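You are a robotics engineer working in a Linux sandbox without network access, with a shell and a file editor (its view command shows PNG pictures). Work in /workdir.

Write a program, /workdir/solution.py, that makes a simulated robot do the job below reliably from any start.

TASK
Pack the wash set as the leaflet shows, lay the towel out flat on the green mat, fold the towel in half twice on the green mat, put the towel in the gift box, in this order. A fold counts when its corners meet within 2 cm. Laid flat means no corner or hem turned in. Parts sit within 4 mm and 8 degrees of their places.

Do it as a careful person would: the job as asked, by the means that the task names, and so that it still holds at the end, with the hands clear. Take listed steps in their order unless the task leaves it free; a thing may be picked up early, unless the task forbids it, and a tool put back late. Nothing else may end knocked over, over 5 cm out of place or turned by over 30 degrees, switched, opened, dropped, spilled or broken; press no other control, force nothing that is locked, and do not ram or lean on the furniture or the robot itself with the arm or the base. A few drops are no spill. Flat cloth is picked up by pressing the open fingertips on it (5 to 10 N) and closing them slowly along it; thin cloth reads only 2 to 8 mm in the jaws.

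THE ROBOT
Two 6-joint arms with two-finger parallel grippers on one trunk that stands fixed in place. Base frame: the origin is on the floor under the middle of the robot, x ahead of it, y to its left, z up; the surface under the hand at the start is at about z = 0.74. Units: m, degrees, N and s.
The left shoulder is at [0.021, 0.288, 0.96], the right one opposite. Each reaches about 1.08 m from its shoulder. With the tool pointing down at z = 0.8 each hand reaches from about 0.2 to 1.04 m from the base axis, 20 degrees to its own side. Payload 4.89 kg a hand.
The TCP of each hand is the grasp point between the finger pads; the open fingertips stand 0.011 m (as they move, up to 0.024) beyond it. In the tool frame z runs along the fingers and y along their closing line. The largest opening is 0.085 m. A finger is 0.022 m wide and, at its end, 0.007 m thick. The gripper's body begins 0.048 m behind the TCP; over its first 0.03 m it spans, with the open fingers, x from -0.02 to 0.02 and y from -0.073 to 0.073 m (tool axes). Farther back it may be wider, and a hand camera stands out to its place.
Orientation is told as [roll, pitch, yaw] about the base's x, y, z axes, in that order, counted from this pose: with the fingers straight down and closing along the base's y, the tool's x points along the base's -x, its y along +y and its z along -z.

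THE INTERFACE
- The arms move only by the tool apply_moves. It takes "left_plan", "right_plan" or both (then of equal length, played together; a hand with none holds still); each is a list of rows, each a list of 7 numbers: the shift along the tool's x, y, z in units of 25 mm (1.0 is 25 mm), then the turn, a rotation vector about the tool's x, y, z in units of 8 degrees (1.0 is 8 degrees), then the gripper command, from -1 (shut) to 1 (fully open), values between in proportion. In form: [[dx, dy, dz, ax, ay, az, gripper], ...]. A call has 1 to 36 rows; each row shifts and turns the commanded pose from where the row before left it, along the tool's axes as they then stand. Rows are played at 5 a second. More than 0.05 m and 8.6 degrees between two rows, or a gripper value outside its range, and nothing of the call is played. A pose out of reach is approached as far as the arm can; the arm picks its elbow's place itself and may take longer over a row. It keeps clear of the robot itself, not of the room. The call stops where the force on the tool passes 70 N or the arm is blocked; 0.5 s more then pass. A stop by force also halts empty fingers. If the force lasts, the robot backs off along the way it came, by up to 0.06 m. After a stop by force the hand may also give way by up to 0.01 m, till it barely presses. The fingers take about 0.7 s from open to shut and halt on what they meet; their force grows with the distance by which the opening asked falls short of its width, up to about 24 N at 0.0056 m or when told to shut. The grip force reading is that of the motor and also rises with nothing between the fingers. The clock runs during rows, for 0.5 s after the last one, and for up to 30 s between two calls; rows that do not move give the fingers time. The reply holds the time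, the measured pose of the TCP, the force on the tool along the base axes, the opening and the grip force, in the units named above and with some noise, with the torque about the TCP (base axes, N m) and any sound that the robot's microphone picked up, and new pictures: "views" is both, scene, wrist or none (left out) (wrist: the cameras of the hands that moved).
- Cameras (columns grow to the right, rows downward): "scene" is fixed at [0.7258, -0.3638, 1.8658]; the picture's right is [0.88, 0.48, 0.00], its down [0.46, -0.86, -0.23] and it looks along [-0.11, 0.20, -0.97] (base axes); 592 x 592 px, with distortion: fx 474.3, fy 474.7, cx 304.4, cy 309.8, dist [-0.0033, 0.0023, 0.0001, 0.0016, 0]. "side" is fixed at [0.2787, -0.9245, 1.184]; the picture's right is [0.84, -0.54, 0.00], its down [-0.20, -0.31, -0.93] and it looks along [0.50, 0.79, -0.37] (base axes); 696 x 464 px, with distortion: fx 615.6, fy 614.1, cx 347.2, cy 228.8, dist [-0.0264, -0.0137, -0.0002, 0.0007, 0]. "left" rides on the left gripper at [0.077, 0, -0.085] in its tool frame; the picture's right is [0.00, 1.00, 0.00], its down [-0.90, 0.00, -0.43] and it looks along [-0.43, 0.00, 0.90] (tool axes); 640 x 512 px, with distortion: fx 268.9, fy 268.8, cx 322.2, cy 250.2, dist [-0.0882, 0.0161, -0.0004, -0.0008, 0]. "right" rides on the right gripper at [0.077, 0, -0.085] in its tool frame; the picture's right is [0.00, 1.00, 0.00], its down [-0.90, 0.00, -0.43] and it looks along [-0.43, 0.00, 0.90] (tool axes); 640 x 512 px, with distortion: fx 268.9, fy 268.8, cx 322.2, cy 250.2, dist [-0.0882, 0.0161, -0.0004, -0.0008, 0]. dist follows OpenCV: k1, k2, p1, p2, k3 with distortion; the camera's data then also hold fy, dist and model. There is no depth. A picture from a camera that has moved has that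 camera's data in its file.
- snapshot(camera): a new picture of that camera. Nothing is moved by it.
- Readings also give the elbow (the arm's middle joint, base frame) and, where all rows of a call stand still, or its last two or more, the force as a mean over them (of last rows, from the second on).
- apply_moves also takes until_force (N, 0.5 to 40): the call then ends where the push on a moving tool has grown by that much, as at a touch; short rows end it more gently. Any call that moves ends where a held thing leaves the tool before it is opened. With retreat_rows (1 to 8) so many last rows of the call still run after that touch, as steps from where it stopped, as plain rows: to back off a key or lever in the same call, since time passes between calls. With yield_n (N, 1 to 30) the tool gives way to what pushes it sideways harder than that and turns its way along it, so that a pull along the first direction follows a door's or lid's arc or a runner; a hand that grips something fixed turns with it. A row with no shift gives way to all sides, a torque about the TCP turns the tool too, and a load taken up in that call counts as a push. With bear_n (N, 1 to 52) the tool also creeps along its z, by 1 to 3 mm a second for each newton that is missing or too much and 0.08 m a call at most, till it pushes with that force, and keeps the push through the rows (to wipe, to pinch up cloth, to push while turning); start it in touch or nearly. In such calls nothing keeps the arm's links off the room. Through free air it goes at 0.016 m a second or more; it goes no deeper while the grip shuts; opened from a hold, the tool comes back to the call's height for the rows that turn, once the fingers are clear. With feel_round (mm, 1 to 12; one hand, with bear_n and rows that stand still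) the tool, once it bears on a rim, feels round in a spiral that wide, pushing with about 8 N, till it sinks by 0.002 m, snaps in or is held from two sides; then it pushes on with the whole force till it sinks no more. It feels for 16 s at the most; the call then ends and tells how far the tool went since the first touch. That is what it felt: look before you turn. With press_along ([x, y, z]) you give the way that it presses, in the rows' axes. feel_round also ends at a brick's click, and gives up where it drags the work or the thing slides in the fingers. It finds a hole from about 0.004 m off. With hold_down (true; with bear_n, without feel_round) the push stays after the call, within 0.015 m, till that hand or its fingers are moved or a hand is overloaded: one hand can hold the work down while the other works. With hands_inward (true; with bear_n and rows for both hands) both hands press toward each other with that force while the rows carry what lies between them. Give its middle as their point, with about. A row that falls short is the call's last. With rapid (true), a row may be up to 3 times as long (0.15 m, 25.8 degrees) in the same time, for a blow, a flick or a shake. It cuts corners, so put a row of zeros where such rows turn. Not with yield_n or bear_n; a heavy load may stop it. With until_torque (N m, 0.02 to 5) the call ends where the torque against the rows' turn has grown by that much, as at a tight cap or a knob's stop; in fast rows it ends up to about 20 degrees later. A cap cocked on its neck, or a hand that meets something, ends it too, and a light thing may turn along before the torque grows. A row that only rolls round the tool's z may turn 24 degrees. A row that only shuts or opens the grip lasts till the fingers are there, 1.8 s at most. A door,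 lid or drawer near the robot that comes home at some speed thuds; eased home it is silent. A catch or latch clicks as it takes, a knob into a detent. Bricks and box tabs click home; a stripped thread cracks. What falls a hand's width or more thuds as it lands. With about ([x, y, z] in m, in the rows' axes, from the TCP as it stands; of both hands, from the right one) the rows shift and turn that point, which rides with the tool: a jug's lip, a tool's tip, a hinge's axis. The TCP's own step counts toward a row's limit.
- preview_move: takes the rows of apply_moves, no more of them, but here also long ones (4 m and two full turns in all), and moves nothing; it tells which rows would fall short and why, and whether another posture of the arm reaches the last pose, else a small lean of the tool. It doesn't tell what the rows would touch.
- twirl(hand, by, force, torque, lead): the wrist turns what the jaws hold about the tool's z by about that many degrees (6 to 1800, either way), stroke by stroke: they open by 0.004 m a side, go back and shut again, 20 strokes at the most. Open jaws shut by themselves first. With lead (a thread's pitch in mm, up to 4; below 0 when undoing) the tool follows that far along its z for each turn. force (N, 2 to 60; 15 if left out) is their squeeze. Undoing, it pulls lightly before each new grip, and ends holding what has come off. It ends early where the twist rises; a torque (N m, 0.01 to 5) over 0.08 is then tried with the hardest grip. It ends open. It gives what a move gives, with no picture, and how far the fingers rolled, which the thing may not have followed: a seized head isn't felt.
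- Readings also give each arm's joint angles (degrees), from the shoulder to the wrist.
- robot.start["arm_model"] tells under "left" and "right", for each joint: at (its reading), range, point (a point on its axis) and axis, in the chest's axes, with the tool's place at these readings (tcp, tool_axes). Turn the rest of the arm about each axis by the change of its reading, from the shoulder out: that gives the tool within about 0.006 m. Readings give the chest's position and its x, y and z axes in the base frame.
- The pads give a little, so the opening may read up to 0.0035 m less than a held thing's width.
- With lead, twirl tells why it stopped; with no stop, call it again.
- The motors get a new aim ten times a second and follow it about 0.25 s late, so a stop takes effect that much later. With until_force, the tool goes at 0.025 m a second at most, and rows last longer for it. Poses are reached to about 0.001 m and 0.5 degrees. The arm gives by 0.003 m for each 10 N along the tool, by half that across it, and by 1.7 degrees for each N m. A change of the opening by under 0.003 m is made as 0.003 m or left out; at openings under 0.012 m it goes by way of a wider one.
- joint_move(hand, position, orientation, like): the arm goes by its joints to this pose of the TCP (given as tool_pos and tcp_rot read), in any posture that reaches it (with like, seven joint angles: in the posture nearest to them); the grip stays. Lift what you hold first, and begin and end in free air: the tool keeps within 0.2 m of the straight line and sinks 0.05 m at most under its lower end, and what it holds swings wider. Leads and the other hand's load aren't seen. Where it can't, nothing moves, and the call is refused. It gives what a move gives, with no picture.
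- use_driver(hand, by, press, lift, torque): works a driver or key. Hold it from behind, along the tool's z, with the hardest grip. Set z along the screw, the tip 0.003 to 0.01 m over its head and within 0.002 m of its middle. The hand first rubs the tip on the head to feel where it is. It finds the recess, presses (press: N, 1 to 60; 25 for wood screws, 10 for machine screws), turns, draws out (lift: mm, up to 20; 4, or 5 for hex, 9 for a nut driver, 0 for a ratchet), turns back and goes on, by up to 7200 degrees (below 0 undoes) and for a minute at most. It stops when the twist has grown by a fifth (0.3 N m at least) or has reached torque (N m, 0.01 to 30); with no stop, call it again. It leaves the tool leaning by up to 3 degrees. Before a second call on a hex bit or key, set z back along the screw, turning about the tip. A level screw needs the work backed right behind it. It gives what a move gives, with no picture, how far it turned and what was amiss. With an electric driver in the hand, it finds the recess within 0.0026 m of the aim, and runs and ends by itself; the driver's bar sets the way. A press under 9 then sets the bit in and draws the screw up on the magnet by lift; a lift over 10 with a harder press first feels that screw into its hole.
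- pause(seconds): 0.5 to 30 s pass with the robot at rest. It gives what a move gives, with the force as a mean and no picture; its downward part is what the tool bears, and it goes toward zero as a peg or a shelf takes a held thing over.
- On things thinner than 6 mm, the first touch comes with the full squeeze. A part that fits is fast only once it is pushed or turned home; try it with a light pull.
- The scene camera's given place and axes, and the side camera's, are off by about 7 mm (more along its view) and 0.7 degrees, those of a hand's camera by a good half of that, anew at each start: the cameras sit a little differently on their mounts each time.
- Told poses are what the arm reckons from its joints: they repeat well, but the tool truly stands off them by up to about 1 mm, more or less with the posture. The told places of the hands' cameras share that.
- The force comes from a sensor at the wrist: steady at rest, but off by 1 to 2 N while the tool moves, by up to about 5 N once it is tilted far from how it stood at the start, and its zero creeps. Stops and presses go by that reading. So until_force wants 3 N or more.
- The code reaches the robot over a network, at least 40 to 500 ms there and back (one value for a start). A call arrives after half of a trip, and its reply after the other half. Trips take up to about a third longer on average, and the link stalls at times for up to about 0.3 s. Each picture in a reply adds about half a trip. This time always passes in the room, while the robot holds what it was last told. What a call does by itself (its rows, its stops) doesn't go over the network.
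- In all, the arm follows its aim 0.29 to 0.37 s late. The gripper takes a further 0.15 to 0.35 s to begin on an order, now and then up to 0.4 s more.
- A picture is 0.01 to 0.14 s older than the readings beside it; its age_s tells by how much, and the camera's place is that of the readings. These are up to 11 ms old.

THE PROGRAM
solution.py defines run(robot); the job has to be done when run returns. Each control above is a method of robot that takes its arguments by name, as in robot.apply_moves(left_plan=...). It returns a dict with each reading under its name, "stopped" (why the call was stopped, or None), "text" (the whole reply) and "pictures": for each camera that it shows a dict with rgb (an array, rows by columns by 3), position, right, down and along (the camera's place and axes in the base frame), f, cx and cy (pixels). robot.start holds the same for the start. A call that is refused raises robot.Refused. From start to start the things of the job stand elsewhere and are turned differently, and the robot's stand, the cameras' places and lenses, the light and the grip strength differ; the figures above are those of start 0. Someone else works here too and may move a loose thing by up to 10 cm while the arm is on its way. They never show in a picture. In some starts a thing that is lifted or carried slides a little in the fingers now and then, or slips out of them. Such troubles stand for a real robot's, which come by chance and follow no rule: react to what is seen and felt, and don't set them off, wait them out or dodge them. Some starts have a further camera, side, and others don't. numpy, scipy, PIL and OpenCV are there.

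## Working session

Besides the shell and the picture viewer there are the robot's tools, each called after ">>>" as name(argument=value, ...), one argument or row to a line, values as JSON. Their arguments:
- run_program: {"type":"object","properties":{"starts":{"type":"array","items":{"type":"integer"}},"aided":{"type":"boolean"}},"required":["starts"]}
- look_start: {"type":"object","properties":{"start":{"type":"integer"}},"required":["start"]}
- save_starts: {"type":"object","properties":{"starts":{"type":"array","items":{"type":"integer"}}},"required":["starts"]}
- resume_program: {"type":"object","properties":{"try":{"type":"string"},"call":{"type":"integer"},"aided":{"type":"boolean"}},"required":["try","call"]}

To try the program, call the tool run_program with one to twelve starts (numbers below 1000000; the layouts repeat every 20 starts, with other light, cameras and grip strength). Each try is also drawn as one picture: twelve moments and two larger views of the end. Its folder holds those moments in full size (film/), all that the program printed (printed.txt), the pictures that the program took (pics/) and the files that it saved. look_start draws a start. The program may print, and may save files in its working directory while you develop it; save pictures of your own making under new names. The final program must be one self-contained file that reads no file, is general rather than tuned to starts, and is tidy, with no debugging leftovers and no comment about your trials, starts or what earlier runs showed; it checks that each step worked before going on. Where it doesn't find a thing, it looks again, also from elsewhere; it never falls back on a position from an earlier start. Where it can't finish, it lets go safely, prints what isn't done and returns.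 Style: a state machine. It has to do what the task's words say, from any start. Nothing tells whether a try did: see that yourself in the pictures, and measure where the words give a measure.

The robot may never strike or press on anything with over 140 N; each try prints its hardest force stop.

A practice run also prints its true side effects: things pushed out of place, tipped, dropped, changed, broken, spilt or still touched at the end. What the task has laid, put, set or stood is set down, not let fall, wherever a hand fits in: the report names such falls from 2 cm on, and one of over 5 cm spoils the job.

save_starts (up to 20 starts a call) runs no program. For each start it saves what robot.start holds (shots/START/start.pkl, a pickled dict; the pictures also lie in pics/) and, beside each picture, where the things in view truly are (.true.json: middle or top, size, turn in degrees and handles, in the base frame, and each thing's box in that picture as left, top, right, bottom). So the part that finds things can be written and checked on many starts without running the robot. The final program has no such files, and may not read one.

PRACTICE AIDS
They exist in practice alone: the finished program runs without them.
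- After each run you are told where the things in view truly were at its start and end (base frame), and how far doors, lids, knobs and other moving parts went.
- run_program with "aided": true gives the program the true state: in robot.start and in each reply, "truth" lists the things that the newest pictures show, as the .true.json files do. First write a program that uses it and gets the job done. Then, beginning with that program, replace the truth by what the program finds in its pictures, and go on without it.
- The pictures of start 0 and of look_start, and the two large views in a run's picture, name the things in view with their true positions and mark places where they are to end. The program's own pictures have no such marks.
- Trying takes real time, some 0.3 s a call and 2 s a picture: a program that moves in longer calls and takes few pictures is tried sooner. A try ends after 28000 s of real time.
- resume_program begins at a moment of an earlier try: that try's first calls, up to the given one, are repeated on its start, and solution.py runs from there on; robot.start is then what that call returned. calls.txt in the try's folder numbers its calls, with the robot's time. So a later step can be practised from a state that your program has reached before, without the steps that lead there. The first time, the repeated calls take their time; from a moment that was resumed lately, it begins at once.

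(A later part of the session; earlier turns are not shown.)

```bash
cd /workdir; cat src/a_core.py src/b_marks.py
```

```text
"""Pack the wash set, lay the towel flat, fold it twice and put it in the gift box.

Lengths are in metres and angles in degrees, in the robot's base frame. A pose is a pair of a
position and a rotation matrix; a pose on the table is an array (x, y, yaw).
"""
import itertools
import math
from dataclasses import dataclass

import cv2
import numpy as np
from scipy.ndimage import gaussian_filter1d, map_coordinates, maximum_filter1d
from scipy.optimize import least_squares, minimize
from scipy.spatial.transform import Rotation

TABLE = 0.74
UP = np.array([0.0, 0.0, 1.0])
HANDS = ('left', 'right')
SIDE = {'left': 1, 'right': -1}
OPEN = 0.085


class Failed(Exception):
    """A step of the job cannot be finished."""


# ---------------------------------------------------------------- geometry

def unit(v):
    return np.asarray(v, float) / np.linalg.norm(v)


def wrap(angle, period=360.0):
    return (angle + period / 2) % period - period / 2


def heading(v):
    return math.degrees(math.atan2(v[1], v[0]))


def direction(angle):
    return np.array([math.cos(math.radians(angle)), math.sin(math.radians(angle))])


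def left_of(v):
    return np.array([-v[1], v[0]])


def at_height(xy, z):
    xy = np.asarray(xy, float)[..., :2]
    return np.concatenate([xy, np.broadcast_to(z, xy.shape[:-1])[..., None]], axis=-1)


def turn(axis, angle):
    return Rotation.from_rotvec(np.asarray(axis, float) * angle, degrees=True).as_matrix()


def rotation_vector(R):
    return Rotation.from_matrix(R).as_rotvec(degrees=True)


def compose(outer, inner):
    return outer[0] + outer[1] @ inner[0], outer[1] @ inner[1]


def inverse(pose):
    return -pose[0] @ pose[1], pose[1].T


def to_base(place, points):
    """Base coordinates of points that are given relative to a pose on the table."""
    u = direction(place[2])
    return np.asarray(points) @ np.array([u, left_of(u)]) + place[:2]


def to_local(place, points):
    u = direction(place[2])
    return (np.asarray(points)[..., :2] - place[:2]) @ np.array([u, left_of(u)]).T


def orientation(rpy):
    return Rotation.from_euler('xyz', rpy, degrees=True).as_matrix() @ np.diag([-1.0, 1.0, -1.0])


def tool(yaw=0.0, tilt=0.0):
    """Fingers down; a positive tilt points them away from the camera's side."""
    return orientation([0.0, -tilt, yaw])


def tip_reach(width):
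    """How far the fingertips stand beyond the TCP at this opening."""
    return math.sqrt(0.0575 ** 2 - (width / 2 - 0.0057) ** 2) - 0.033


def tcp_for(tip, R, width):
    return np.asarray(tip, float) - R[:, 2] * tip_reach(width)


def finger_points(width):
    """Points on the outside of both fingers and their linkage, from the tips, in tool axes."""
    w = width / 2
    profile = ((0.0, 0.011, w + 0.007), (0.014, 0.011, w + 0.008), (0.028, 0.011, w + 0.01),
               (0.037, 0.014, w + 0.017), (0.046, 0.02, w + 0.031), (0.06, 0.02, max(w + 0.031, 0.045)),
               (0.085, 0.02, max(w + 0.031, 0.064)))
    return np.array([(x, side * y, -back) for back, half, outer in profile for side in (-1, 1)
                     for x in (-half, 0, half) for y in (outer, (outer + w) / 2, w + 1e-4)])


def finger_hulls(pose, width):
    points = finger_points(width)
    back = -points[:, 2]
    clouds = [points[(points[:, 1] * side > 0) & (back > near) & (back < far)]
              for side in (-1, 1) for near, far in ((-1, 0.03), (0.02, 0.04), (0.03, 0.07), (0.05, 1))]
    return [pose[0] + (cloud + UP * tip_reach(width)) @ pose[1].T for cloud in clouds + [points[back > 0.07]]]


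def within_reach(hand, tcp, R, limit=0.803):
    """Whether upper arm and forearm span the way to this pose without being fully stretched."""
    side = SIDE[hand]
    wrist = np.asarray(tcp) - 0.242 * R[:, 2] - [0.06, 0.42 * side, 0.96]
    azimuth = heading(wrist) + side * math.degrees(math.asin(min(1.0, 0.134 / np.hypot(*wrist[:2]))))
    across = at_height(left_of(direction(azimuth)), 0.0)
    return np.linalg.norm(wrist - 0.1 * unit(np.cross(R[:, 2], across)) + side * 0.134 * across) < limit


# ---------------------------------------------------------------- cameras

class View:
    """A picture with its camera; `mount` corrects the told place (shift, turn; camera axes)."""

    def __init__(self, picture, mount=np.zeros(6)):
        self.picture = picture
        self.rgb = picture['rgb']
        self.hidden = np.zeros(self.rgb.shape[:2], np.uint8)
        told = np.array([picture['right'], picture['down'], picture['along']], float).T
        self.position = np.array(picture['position']) + told @ mount[:3]
        self.axes = told @ Rotation.from_rotvec(mount[3:]).as_matrix()
        self.focal = np.array([picture['f'], picture.get('fy', picture['f'])])
        self.centre = np.array([picture['cx'], picture['cy']])
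        self.dist = np.array(picture.get('dist', [0.0] * 5), float)

    def remounted(self, mount):
        view = View(self.picture, mount)
        view.hidden = self.hidden
        return view

    def silhouette(self, clouds, grow):
        """Where in the picture the convex hulls of these clouds of points are."""
        mask = np.zeros_like(self.hidden)
        for cloud in clouds:
            pixels = np.clip(self.project(cloud), -2000, 2000)
            cv2.fillConvexPoly(mask, cv2.convexHull(np.round(pixels).astype(np.int32)), 1)
        return cv2.dilate(mask, np.ones((2 * grow + 1,) * 2, np.uint8))

    def hide(self, clouds, grow):
        self.hidden = self.hidden | self.silhouette(clouds, grow)

    def distort(self, xy):
        k1, k2, p1, p2, k3 = self.dist
        x, y = xy[..., 0], xy[..., 1]
        r2 = np.minimum(x * x + y * y, 4.0)
        gain = 1 + r2 * (k1 + r2 * (k2 + r2 * k3))
        return np.stack([x * gain + 2 * p1 * x * y + p2 * (r2 + 2 * x * x),
                         y * gain + 2 * p2 * x * y + p1 * (r2 + 2 * y * y)], axis=-1)

    def project(self, points):
        local = (points - self.position) @ self.axes
        return self.distort(local[..., :2] / np.maximum(local[..., 2:], 1e-4)) * self.focal + self.centre

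    def on_plane(self, pixels, z):
        """Where the rays through these pixels meet the level plane at height z."""
        seen = (np.asarray(pixels, float) - self.centre) / self.focal
        xy = seen
        for _ in range(10):
            xy = xy + seen - self.distort(xy)
        rays = at_height(xy, 1.0) @ self.axes.T
        return self.position[:2] + rays[..., :2] * (z - self.position[2]) / rays[..., 2:]

    def shows(self, pixels):
        """Which of these pixels lie in the picture with nothing known in front of them."""
        inside = ((pixels > 2) & (pixels < np.array(self.rgb.shape[1::-1]) - 3)).all(axis=-1)
        return inside & (self.sample(self.hidden, pixels) == 0)

    def sample(self, image, pixels):
        """The image's values at an array of pixels, zero outside the picture."""
        grid = pixels.astype(np.float32).reshape(-1, pixels.shape[-2], 2)
        values = cv2.remap(image, grid, None, cv2.INTER_LINEAR)
        return values.reshape(pixels.shape[:-1] + image.shape[2:])

    def plan(self, image, grid, z):
        """The image as seen from straight above, on a grid of (x, y) at height z."""
        return self.sample(image, self.project(at_height(grid, z)))


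def grid_round(centre, half, cell):
    xs, ys = (c + np.arange(-round(h / cell), round(h / cell) + 1) * cell for c, h in zip(centre, half))
    return np.stack(np.meshgrid(xs, ys, indexing='ij'), axis=-1)


# ---------------------------------------------------------------- arms

def step(left=None, right=None, speed=0.2, rows=1):
    """One leg of a move. Each hand takes (position, rotation, opening); None keeps a value."""
    return {'left': left, 'right': right, 'speed': speed, 'rows': rows}


def grip_command(width):
    return float(np.clip(2 * width / OPEN - 1, -1, 1))


def steadied(asked, measured):
    """The best guess of the commanded pose; an arm that has arrived stands a little off it."""
    shift, spin = measured[0] - asked[0], rotation_vector(asked[1].T @ measured[1])
    if np.linalg.norm(shift) > 0.0018 or np.linalg.norm(spin) > 0.8:
        return measured
    return asked[0] + 0.3 * shift, asked[1] @ turn(spin, 0.3)


class Arms:
    """Moves the hands through poses in the base frame and keeps the newest readings."""

    def __init__(self, robot):
        self.robot = robot
        self.reading = robot.start
        self.aim = {hand: self.pose(hand) for hand in HANDS}
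        self.opening = {hand: OPEN for hand in HANDS}
        self.mount = {camera: np.zeros(6) for camera in (*HANDS, 'scene')}

    def pose(self, hand):
        return np.array(self.reading[hand + '_tool_pos']), orientation(self.reading[hand + '_tcp_rot'])

    def gap(self, hand):
        return self.reading[hand + '_finger_gap']

    def look(self, camera):
        view = View(self.robot.snapshot(camera=camera)['pictures'][camera], self.mount[camera])
        if camera in HANDS:
            view.hide(finger_hulls(self.pose(camera), self.gap(camera)), 3)
        return view

    def play(self, plans, **options):
        """Plays rows; True if they ran to their end."""
        for first in range(0, len(next(iter(plans.values()))), 36):
            rows = {hand + '_plan': np.array(plan[first:first + 36]).tolist() for hand, plan in plans.items()}
            self.reading = self.robot.apply_moves(**rows, **options)
            if self.reading['stopped']:
                break
        self.aim.update({hand: self.pose(hand) for hand in plans})
        return not self.reading['stopped']

    def move(self, *steps, **options):
        hands = [hand for hand in HANDS if any(leg[hand] for leg in steps)]
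        now = {hand: (*self.aim[hand], self.opening[hand]) for hand in hands}
        plans = {hand: [] for hand in hands}
        for leg in steps:
            goal = {hand: [old if new is None else new for old, new in zip(now[hand], leg[hand] or now[hand])]
                    for hand in hands}
            shift = {hand: np.asarray(goal[hand][0], float) - now[hand][0] for hand in hands}
            spin = {hand: rotation_vector(now[hand][1].T @ goal[hand][1]) for hand in hands}
            count = math.ceil(max([leg['rows']] + [np.linalg.norm(v) * 5 / leg['speed'] for v in shift.values()]
                                  + [np.linalg.norm(v) / 8.4 for v in spin.values()]))
            for hand in hands:
                widths = np.linspace(now[hand][2], goal[hand][2], count + 1)[1:]
                for i, width in enumerate(widths):
                    R = now[hand][1] @ turn(spin[hand], i / count)
                    plans[hand].append([*(R.T @ shift[hand] / count / 0.025), *(spin[hand] / count / 8),
                                        grip_command(width)])
            now = goal
        finished = self.play(plans, **options)
        for hand in hands:
            p, R, self.opening[hand] = now[hand]
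            self.aim[hand] = steadied((np.asarray(p, float), R), self.pose(hand))
        return finished

    def go(self, hand, *targets, speed=0.2, **options):
        return self.move(*[step(**{hand: target}, speed=speed) for target in targets], **options)

    def shift(self, hand, *shifts, **options):
        return self.go(hand, *[(p, None, None) for p in self.aim[hand][0] + np.cumsum(shifts, axis=0)], **options)

    def rise(self, hand, z, speed=0.15):
        if self.aim[hand][0][2] < z:
            self.go(hand, (at_height(self.aim[hand][0], z), None, None), speed=speed)

    def grip(self, hand, width):
        return self.move(step(**{hand: (None, None, width)}), step(**{hand: (None, None, width)}, rows=2))


# ---------------------------------------------------------------- box, mat and camera mounts

BOX_HALF = np.array([0.11, 0.17])
BOX_FLOOR = TABLE + 0.004
BOX_RIM = TABLE + 0.04
INSERT_TOP = TABLE + 0.026
MAT_HALF = np.array([0.185, 0.19])
MAT_TOP = TABLE + 0.002

# The leaflet's plan from above: each pocket's middle in the box, and its radius or half sides.
POCKETS = {
    'mug': ((0.068, -0.078), (0.0262,)),
    'shampoo': ((0.068, -0.142), (0.01655,)),
    'toothpaste': ((-0.008, -0.061), (0.01305,)),
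    'toothbrush': ((-0.008, -0.102), (0.0086, 0.0106)),
    'shower gel': ((-0.008, -0.144), (0.01655,)),
    'soap': ((-0.074, -0.076), (0.0123, 0.0263)),
    'floss': ((-0.074, -0.139), (0.0093, 0.0193)),
}


def rim(centre, half, count):
    """Points on a circle or a rectangle, with their outward normals."""
    if len(half) == 1:
        normals = np.array([direction(360 * i / count) for i in range(count)])
        return centre + normals * half[0], normals
    normals = np.repeat([[1.0, 0.0], [0.0, 1.0], [-1.0, 0.0], [0.0, -1.0]], count // 4, axis=0)
    along = np.tile(np.linspace(-0.75, 0.75, count // 4), 4)[:, None]
    return centre + (normals + along * normals[:, ::-1]) * half, normals


def within(points, centre, half):
    if len(half) == 1:
        return np.linalg.norm(points - centre, axis=-1) < half[0]
    return (abs(points - centre) < half).all(axis=-1)


def redness(rgb):
    rgb = rgb.astype(np.float32)
    return rgb[..., 0] - rgb[..., 1]


def lightness(rgb):
    return rgb.astype(np.float32).mean(axis=-1)


def box_colours(points):
    picture = np.empty(points.shape[:-1] + (3,), np.float32)
    picture[:] = (140, 105, 65)
    picture[within(points, (0, 0), BOX_HALF)] = (25, 75, 80)
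    picture[within(points, (0, -0.1045), (0.106, 0.0615))] = (170, 160, 140)
    for pocket in POCKETS.values():
        picture[within(points, *pocket)] = (40, 60, 60)
    return picture


def mat_colours(points):
    return np.where(within(points, (0, 0), MAT_HALF)[..., None], (45, 100, 70), (140, 105, 65)).astype(np.float32)


@dataclass
class Mark:
    """A flat thing of known outline; `contrast` rises along the outline's normals."""
    height: float
    half: np.ndarray
    colours: callable
    contrast: callable
    points: np.ndarray
    normals: np.ndarray


def insert_mark(names):
    points, normals = zip(*[rim(*POCKETS[name], 28) for name in names])
    return Mark(INSERT_TOP, BOX_HALF, box_colours, lightness, np.vstack(points), np.vstack(normals))


MAT = Mark(MAT_TOP, MAT_HALF, mat_colours, redness, *rim((0, 0), MAT_HALF, 120))
BOX = Mark(BOX_RIM, BOX_HALF, box_colours, redness, *rim((0, 0), BOX_HALF, 120))


def search_mark(view, mark, centre=(0.8, -0.05), half=(0.45, 0.8), cell=0.003):
    """The rough pose of a mark in one picture, and how well it matches there (up to 1)."""
    grid = grid_round(centre, half, cell)
    above = view.plan(view.rgb, grid, mark.height).astype(np.float32)
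    patch = grid_round((0, 0), mark.half + 0.015, cell)
    best = (None, -1.0)
    for yaw in range(-24, 25, 2):
        match = cv2.matchTemplate(above, mark.colours(to_local(np.array([0, 0, yaw]), patch)), cv2.TM_CCOEFF_NORMED)
        _, score, _, (col, row) = cv2.minMaxLoc(match)
        if score > best[1]:
            best = (np.array([*(grid[row, col] - patch[0, 0]), yaw]), score)
    return best


def find_edges(view, mark, place, reach):
    """Pixels at which the mark's outline is seen, and which of its points they belong to."""
    offsets = np.linspace(-reach, reach, 41)
    lines = to_base(place, mark.points[:, None] + mark.normals[:, None] * offsets[:, None])
    pixels = view.project(at_height(lines, mark.height))
    profile = map_coordinates(mark.contrast(view.rgb), [pixels[..., 1], pixels[..., 0]], order=3)
    slope = gaussian_filter1d(profile, 0.0006 / (offsets[1] - offsets[0]), axis=1, order=1, mode='nearest')
    peak = slope.argmax(axis=1)
    good = view.shows(pixels).all(axis=1) & (peak > 1) & (peak < 39) & (profile[:, -1] > profile[:, 0] + 12)
    return pixels[good, peak[good]], good


def fit_mark(views, mark, place, reaches, calibrate=False):
    """Fits the mark's pose, and if asked the camera's mount, to the outline in these views.

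    Returns pose, mount and the share of the outline in sight that agrees with them.
    """
    def seen(x):
        return [view.remounted(x[3:] / 1000) for view in views] if calibrate else views

    def pose(x):
        return place + x[:3] * (0.001, 0.001, 0.3)

    def misfit(x):
        gaps = [((to_local(pose(x), view.on_plane(pixels, mark.height)) - mark.points[good])
                 * mark.normals[good]).sum(axis=1) for view, (pixels, good) in zip(seen(x), edges)]
        return np.concatenate([1000 * np.concatenate(gaps), (0.02, 0.02, 0.02 if calibrate else 0.2) * x[:3], 0.1 * x[3:]])

    x = np.zeros(9 if calibrate else 3)
    for reach in reaches:
        edges = [find_edges(view, mark, pose(x), reach) for view in seen(x)]
        x = least_squares(misfit, x, loss='cauchy', f_scale=150 * reach).x
    agreeing = (abs(misfit(x)[:-len(x)]) < 300 * reaches[-1]).sum()
    outline = at_height(to_base(pose(x), mark.points), mark.height)
    in_sight = sum(view.shows(view.project(outline)[None]).sum() for view in seen(x))
    return pose(x), x[3:] / 1000, agreeing / max(in_sight, 8)
```

```bash
cd /workdir; cat src/g_towel.py
```

```text
# ---------------------------------------------------------------- the job: the towel

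PINCH = 0.045             # opening at which a hem is pinched, and so the length that it rolls up
CLEAR = 0.002             # room between the fingertips and cloth that they pass over
LEAD = 0.043              # how far a pinched hem reaches beyond the fingertips once it is stroked out
ARC = ((0.06, 0.3), (0.25, 0.8), (0.5, 1.0), (0.72, 0.7), (0.88, 0.25), (1.0, 0.0))   # shares of way and height
P = dict(off4=0.008, arc2=0.066, w2=0.05, w4=0.084, grip2=0.065, rel=0.76, lead2=0.0)


def poised(hand, xy, z, R, width=0.0, axis=None):
    """A target with the fingertips over xy, their lowest corner at height z.

    The hand leans away from the shoulder, if need be about a given axis, as far as its reach demands.
    """
    across = at_height(-left_of(unit(np.asarray(xy) - (0.06, 0.42 * SIDE[hand]))), 0.0)
    axis = across if axis is None else axis * np.copysign(1, axis @ across)
    for lean in range(0, 51, 2):
        Q = turn(axis, lean) @ R
        drop = 0.011 * abs(Q[2, 0]) + (width / 2 + 0.007) * abs(Q[2, 1])
        p = tcp_for(at_height(xy, z + drop), Q, width)
        if within_reach(hand, p, Q, 0.797):
            break
    return p, Q, width


def jaws_along(inward, yaw):
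    """The yaw, near the given one, at which the jaws close along this direction."""
    return yaw + wrap(heading(inward) - 90 - yaw, 180)


@dataclass
class Hold:
    """A place on the cloth's edge and the way in which a hand takes it."""
    point: np.ndarray
    inward: np.ndarray
    yaw: float


class Job(Packer):
    """Spreads, folds and packs the towel once the wash set is in the box."""

    def __init__(self, robot):
        super().__init__(robot)
        self.mat = self.towel = None
        self.lay_aim = np.array([-0.012, -0.002])
        self.flat = self.boxed = self.doubted = False
        self.folded = 0

    def after_packing(self):
        self.arms.rise('right', 0.95)
        return self.find_mat

    def find_mat(self):
        """Looks at the mat from several sides, to learn both its place and the left camera's."""
        arms = self.arms
        count = self.attempt('find the mat', 4)
        spot = to_base(self.box, (-0.1 - 0.05 * (count % 2), 0.4 + 0.06 * count))
        arms.move(step(left=poised('left', spot, 1.04, tool(), OPEN), right=PARKED['right']))
        views = [arms.look('left')]
        rough, score = search_mark(views[0], MAT, spot + (0.05, 0), (0.36, 0.4))
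        if score < 0.4:
            return self.find_mat
        for x, y, z, yaw in ((-0.1, -0.06, 0.93, 50), (-0.04, 0.06, 0.95, -60), (-0.03, 0.22, 1.02, 0)):
            arms.go('left', poised('left', to_base(rough, (x, y)), z, tool(yaw), OPEN))
            views.append(arms.look('left'))
        self.mat, mount, share = fit_mark(views, MAT, rough, (0.014, 0.008, 0.005, 0.003), calibrate=True)
        if share < 0.5:
            return self.find_mat
        arms.mount['left'] = mount
        return self.judge_towel

    def look_at_towel(self):
        """Takes the towel's outline from above; looks from elsewhere if it isn't in the picture's middle."""
        arms = self.arms
        waiting = (at_height(to_base(self.mat, (-0.24, -0.36)), 1.0), tool(45), OPEN)
        aside = 0.05 if self.towel else 0.26
        for other in (0.25, 0.0, 0.4, -0.12, 0.1, 0.0):
            lookout = poised('left', to_base(self.mat, (-0.01, aside)), 1.04, tool(), OPEN)
            arms.move(step(left=lookout, right=waiting, speed=0.24))
            self.towel = find_towel(arms.look('left'), self.mat, self.cloth_top(), self.box)
            if self.towel:
                other = to_local(self.mat, self.towel.middle)[1]
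                if abs(other - aside) < 0.16:
                    return
            aside = other
        raise Failed('could not find the towel')

    def cloth_top(self):
        return MAT_TOP + LAYER * (2 ** self.folded - 0.5)

    def judge_towel(self):
        """Checks what the last step has made of the towel and chooses the next by its shape."""
        self.look_at_towel()
        folds, local = self.towel.folds(), to_local(self.mat, self.towel.points)
        if folds == 0 and (abs(local) < MAT_HALF).all():
            self.flat, self.folded = True, 0
            return self.fold_first
        if folds and folds <= self.folded:
            self.folded = folds
            if folds == 2:
                return self.take_packet
            return self.draw_near if local[:, 0].max() > 0.06 else self.fold_second
        self.flat, self.folded = False, 0
        if folds == 0:
            self.lay_aim = np.clip(self.lay_aim - 0.3 * to_local(self.mat, self.towel.middle), -0.02, 0.02)
        hem = self.towel.near_hem()
        return self.spread if hem is not None and to_local(self.mat, hem[0])[1] < 0.0 else self.drag

    def pinch(self, holds, width=PINCH):
        """Presses one finger on the cloth and lets the other sweep its edge up against it."""
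        arms, layers = self.arms, 2 ** self.folded
        above, near = {}, {}
        for hand, hold in holds.items():
            inward = at_height(hold.inward, 0.0)
            R = turn(np.cross(inward, UP), math.degrees(0.003 * layers / width)) @ tool(hold.yaw)
            middle = hold.point + hold.inward * (width / 2 - 0.002)
            near[hand] = poised(hand, middle, MAT_TOP + 0.002 + 0.0035 * layers, R, width, inward)
            above[hand] = poised(hand, middle, MAT_TOP + 0.07, R, width, inward)
        arms.move(step(**above, speed=0.24))
        self.doubted = not self.doubted and not all(self.towel.agrees(arms.look(hand), hold.point, self.cloth_top())
                                                    for hand, hold in holds.items())
        if self.doubted:
            return False
        arms.move(step(**near, speed=0.1))
        for _ in range(4):
            count = round(max(arms.gap(hand) for hand in holds) / 0.005) + 1
            plans = {}
            for hand in holds:
                widths = np.linspace(arms.gap(hand), min(arms.gap(hand), 0.013 * layers ** 0.5), count)
                plans[hand] = ([[0, 0, 0, 0, 0, 0, grip_command(widths[0])]] * 4
                               + [[0.004 * (-1) ** i, 0, 0, 0, 0, 0, grip_command(w)] for i, w in enumerate(widths[1:])]
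                               + [[0, 0, 0, 0, 0, 0, -1]] * 3)
                arms.opening[hand] = 0.0
            if arms.play(plans, bear_n=7):
                break
        if self.has_cloth(holds):
            return True
        self.let_go(holds, width)
        return False

    def has_cloth(self, hands):
        return all(0.002 < self.arms.gap(hand) < 0.026 for hand in hands)

    def tips(self, hand):
        p, R = self.arms.pose(hand)
        return (p + R[:, 2] * tip_reach(self.arms.gap(hand)))[:2]

    def convey(self, *legs):
        """Moves with cloth in the jaws; False as soon as a hand has lost it."""
        hands = [hand for hand in HANDS if legs[0][hand]]
        self.arms.move(*legs)
        return not self.arms.reading['stopped'] and self.has_cloth(hands)

    def let_go(self, hands, width=PINCH):
        arms = self.arms
        opened = {hand: (arms.aim[hand][0] + 0.001 * UP, None, width) for hand in hands}
        arms.move(step(**opened), step(**opened, rows=3),
                  step(**{hand: (arms.aim[hand][0] + 0.07 * UP, None, None) for hand in hands}, speed=0.1))

    def stroke_out(self, ends, outward, layers):
        """Opens the jaws on a hem that is rolled back over the cloth, and strokes it out flat."""
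        z, width = MAT_TOP + layers * LAYER + CLEAR, 0.024 * layers ** 0.3

        def leg(way, lift, **pace):
            return step(**{hand: poised(hand, xy + way * outward, z + lift, tool(yaw), width)
                           for hand, (xy, yaw) in ends.items()}, **pace)
        way = 0.048 + width / 2
        self.arms.move(leg(0, 0), leg(0, 0, rows=3), leg(way / 2, 0, speed=0.05), leg(way, 0, speed=0.05),
                       leg(way - 0.01, 0.06, speed=0.12))

    def drag(self):
        """Pulls the heap open over the mat by its rightmost corner; lifts it first if that way is too short."""
        self.attempt('pull the towel open', 8)
        towel = self.towel
        corners = towel.vertices() or [(towel.points[:, 1].argmin(), 0)]
        i, _ = max(corners, key=lambda corner: min(corner[1], 90) / 900 - towel.points[corner[0], 1])
        inward = towel.inward(i)
        hold = Hold(towel.points[i] + 0.002 * inward, inward, jaws_along(inward, 0))
        if self.pinch({'left': hold}):
            start = self.tips('left')
            path = [(start - 0.02 * inward, 0.765, hold.yaw)]
            route = [(0.07, 0.0, 0.765, 0), (-0.035, -0.115, 0.76, -35), (-0.05, -0.13, 0.75, -35)]
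            if to_local(self.mat, start)[1] < 0.0:
                path = [(start, 0.9, hold.yaw)]
                route = [(0.04, 0.15, 1.13, 0), (0.07, 0.28, 1.13, 0), (0.07, 0.17, 0.92, 0)] + route
            path += [(to_base(self.mat, (x, y)), z, yaw) for x, y, z, yaw in route]
            self.arms.go('left', *[poised('left', xy, z, tool(yaw)) for xy, z, yaw in path], speed=0.15)
            self.let_go(['left'])
        return self.judge_towel

    def near_holds(self, right, left):
        """Holds for both hands at the ends of a hem that faces the robot."""
        along = unit(left - right)
        inward = -left_of(along)
        return {hand: Hold(self.towel.edge(end - SIDE[hand] * 0.015 * along, inward), inward,
                           jaws_along(inward, -90 * SIDE[hand])) for hand, end in (('right', right), ('left', left))}

    def spread(self):
        """Lets the towel hang by a hem and draws it flat over the table's edge."""
        self.attempt('lay the towel flat', 9)
        holds = self.near_holds(*self.towel.near_hem())
        if not self.pinch(holds):
            return self.judge_towel
        start = {hand: self.tips(hand) for hand in HANDS}
        span = np.linalg.norm(start['left'] - start['right'])
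        right = self.lay_aim[1] - TOWEL / 2 + 0.017
        last = self.lay_aim[0] + TOWEL / 2 - LEAD

        def ends(x):
            return {hand: (to_base(self.mat, (x, right + span * (hand == 'left'))), self.mat[2] - 90 * SIDE[hand])
                    for hand in HANDS}

        def leg(x, z, **pace):
            return step(**{hand: poised(hand, xy, z, tool(yaw)) for hand, (xy, yaw) in ends(x).items()}, **pace)
        lift = step(**{hand: poised(hand, start[hand], 0.8, tool(holds[hand].yaw)) for hand in HANDS}, speed=0.12)
        landing = (leg(last - 0.03, 0.757, speed=0.12), leg(last, MAT_TOP + LAYER + CLEAR, speed=0.08))
        if not self.convey(lift, leg(-0.16, 0.98), leg(TABLE_EDGE - 0.07, 1.0), leg(TABLE_EDGE - 0.06, 0.88, speed=0.15),
                           leg(TABLE_EDGE + 0.02, 0.81, speed=0.15), leg(-0.05, 0.775, speed=0.15), *landing):
            self.arms.move(*landing)
        self.stroke_out(ends(last), direction(self.mat[2]), 1)
        return self.judge_towel

    def fold_over(self, holds, goals, outward, height):
        """Carries the pinched edge in an arc to the opposite edge and strokes it out there.

        If a hand loses the cloth on the way, the edge is laid back where it was.
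        """
        layers = 2 ** (self.folded + 1)
        start = {hand: self.tips(hand) for hand in holds}
        yaws = {hand: jaws_along(outward, hold.yaw) for hand, hold in holds.items()}

        def leg(share, rise):
            return step(**{hand: poised(hand, start[hand] + share * (goals[hand] - start[hand]),
                                        MAT_TOP + layers * LAYER + CLEAR + rise * height,
                                        tool(hold.yaw + share * (yaws[hand] - hold.yaw)))
                           for hand, hold in holds.items()}, speed=0.12)
        carried = self.convey(*[leg(*station) for station in ARC[:4]])
        if carried and layers == 2:
            # The thicker the pinch, the more hem is rolled up in it.
            goals = {hand: xy - outward * np.clip(5 * (self.arms.gap(hand) - 0.0048), -0.009, 0.009)
                     for hand, xy in goals.items()}
        if carried and self.convey(*[leg(*station) for station in ARC[4:]]):
            self.stroke_out({hand: (goals[hand], yaws[hand]) for hand in holds}, outward, layers)
            self.folded += 1
        else:
            self.arms.move(leg(0.25, 0.6), leg(0, 0))
            self.stroke_out({hand: (start[hand], hold.yaw) for hand, hold in holds.items()}, -outward, layers // 2)

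    def fold_first(self):
        """Folds the near hem onto the far one with both hands."""
        self.attempt('fold the towel', 6)
        near_right, far_right, far_left, near_left = self.towel.corners()
        holds = self.near_holds(near_right, near_left)
        if self.pinch(holds):
            along = unit(far_left - far_right)
            outward = -left_of(along)
            half = np.linalg.norm(self.tips('left') - self.tips('right')) / 2
            goals = {hand: (far_left + far_right) / 2 + (SIDE[hand] * half - 0.004) * along
                     - (LEAD + 0.005 * (hand == 'left')) * outward for hand in HANDS}
            self.fold_over(holds, goals, outward, 0.08)
        return self.judge_towel

    def draw_near(self):
        """Slides the halved towel toward the robot with both hands, so that they can work on it upright."""
        self.attempt('slide the towel nearer', 5)
        arms = self.arms
        near_right, _, _, near_left = self.towel.corners()
        along = unit(near_left - near_right)
        spots = {hand: (near_right + near_left) / 2 + 0.1 * SIDE[hand] * along - 0.035 * left_of(along) for hand in HANDS}
        arms.move(*[step(**{hand: poised(hand, spots[hand], z, tool()) for hand in HANDS}, speed=speed)
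                    for z, speed in ((0.82, 0.24), (MAT_TOP + 2 * LAYER + CLEAR, 0.1))])
        rest, plans = [0, 0, 0, 0, 0, 0, -1], {}
        for hand in HANDS:
            way = at_height(to_base(self.mat, (-0.115, 0.1 * SIDE[hand])) - spots[hand], 0.0) @ arms.aim[hand][1]
            plans[hand] = [rest] * 5 + [[*(way / 12 / 0.025), 0, 0, 0, -1]] * 12 + [rest]
        arms.play(plans, bear_n=3.5)
        arms.move(step(**{hand: (arms.aim[hand][0] + 0.07 * UP, None, None) for hand in HANDS}, speed=0.12))
        return self.judge_towel

    def fold_second(self):
        """Folds the left end onto the right one with the left hand."""
        self.attempt('fold the towel again', 5)
        near_right, far_right, far_left, near_left = self.towel.corners()
        outward = unit(far_right + near_right - far_left - near_left)
        point = self.towel.edge(far_left + P['grip2'] * unit(near_left - far_left), outward)
        holds = {'left': Hold(point, outward, jaws_along(outward, 0))}
        if self.pinch(holds, P['w2']):
            opposite = self.towel.edge(far_right + (P['grip2'] - 0.003) * unit(near_right - far_right), -outward)
            self.fold_over(holds, {'left': opposite - (0.021 + 0.8 * P['w2'] + P['lead2']) * outward}, outward, P['arc2'])
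        return self.judge_towel

    def over_box(self, y, z):
        return step(right=poised('right', to_base(self.box, (P['off4'], y)), z, tool(self.box[2])), speed=0.08)

    def take_packet(self):
        """Lifts the folded towel by its open edge and lets it hang over the box's free end."""
        self.attempt('take the folded towel', 5)
        near_right, far_right, far_left, near_left = self.towel.corners()
        inward = unit(far_left + near_left - far_right - near_right)
        middle = (near_right + far_right) / 2 + P['off4'] * unit(far_right - near_right)
        hold = Hold(self.towel.edge(middle, inward), inward, jaws_along(inward, 0))
        self.arms.move(step(left=PARKED['left']))
        if not self.pinch({'right': hold}, P['w4']):
            return self.judge_towel
        start = self.tips('right')
        lift = [step(right=poised('right', start + way * inward, z, tool(hold.yaw)), speed=0.12)
                for way, z in ((0.01, 0.8), (0.03, 0.92))]
        if self.convey(*lift, self.over_box(0.148, 0.92)):
            return self.lay_packet
        self.let_go(['right'])
        return self.judge_towel

    def lay_packet(self):
        """Checks where the box is and lays the packet on its floor, folded edge first."""
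        count, before = self.attempt('reach the gift box with the towel', 8), self.box
        hanging = self.arms.pose('right')[0] + np.array(list(itertools.product((-0.08, 0.08), (-0.03, 0.03), (0, -0.13))))
        seen = self.track_box(self.arms.look('right'), [hanging])
        if np.linalg.norm(self.box[:2] - before[:2]) > 0.015 or not seen and count < 2:
            self.convey(self.over_box(0.148, 0.92 if seen else 0.96 + 0.04 * count))
            return self.lay_packet
        self.convey(*[self.over_box(y, z) for y, z in ((0.143, 0.875), (0.108, 0.83), (0.078, 0.79), (0.053, P['rel']))])
        self.let_go(['right'], 0.06)
        return self.check_packet

    def check_packet(self):
        arms = self.arms
        count = self.attempt('get the folded towel into the box', 3)
        arms.go('right', poised('right', to_base(self.box, (0.01 - 0.04 * count, 0.07)), 0.98, tool(), OPEN))
        towel = find_towel(arms.look('right'), self.mat, self.cloth_top(), self.box)
        if towel is None:
            return self.check_packet
        if not (within(to_local(self.box, towel.points), (0, 0), BOX_HALF).all() and towel.area > 0.18 * TOWEL ** 2):
            return self.judge_towel
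        self.boxed = True
        return self.withdraw

    def withdraw(self):
        for hand in HANDS:
            self.arms.rise(hand, 0.95)
        self.arms.move(step(**PARKED))

    def give_up(self, reason):
        """Sets down whatever a hand holds, clears the hands away and tells what is left to do."""
        arms = self.arms
        left = [f'pack the {name}' for name in ITEMS if name not in self.packed]
        left += [what for what, done in (('lay the towel flat', self.flat), ('fold the towel twice', self.folded == 2),
                                         ('put the towel in the gift box', self.boxed)) if not done]
        print(f'Stopped: {reason}. Not done: {", ".join(left) or "clear the hands away"}.')
        try:
            for hand in HANDS:
                if 0.002 < arms.gap(hand) and arms.opening[hand] < arms.gap(hand) - 0.002:
                    arms.go(hand, (at_height(arms.aim[hand][0], TABLE + 0.035), None, None), speed=0.025, until_force=4)
                    arms.grip(hand, min(arms.gap(hand) + 0.02, OPEN))
            self.withdraw()
        except arms.robot.Refused as refusal:
            print(f'The hands could not be cleared away: {refusal}')


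def run(robot):
    job = Job(robot)
    state = job.find_box
    try:
        while state:
            state = state()
    except (Failed, robot.Refused) as reason:
        job.give_up(reason)
    else:
        print('The wash set and the folded towel are in the gift box.')
```

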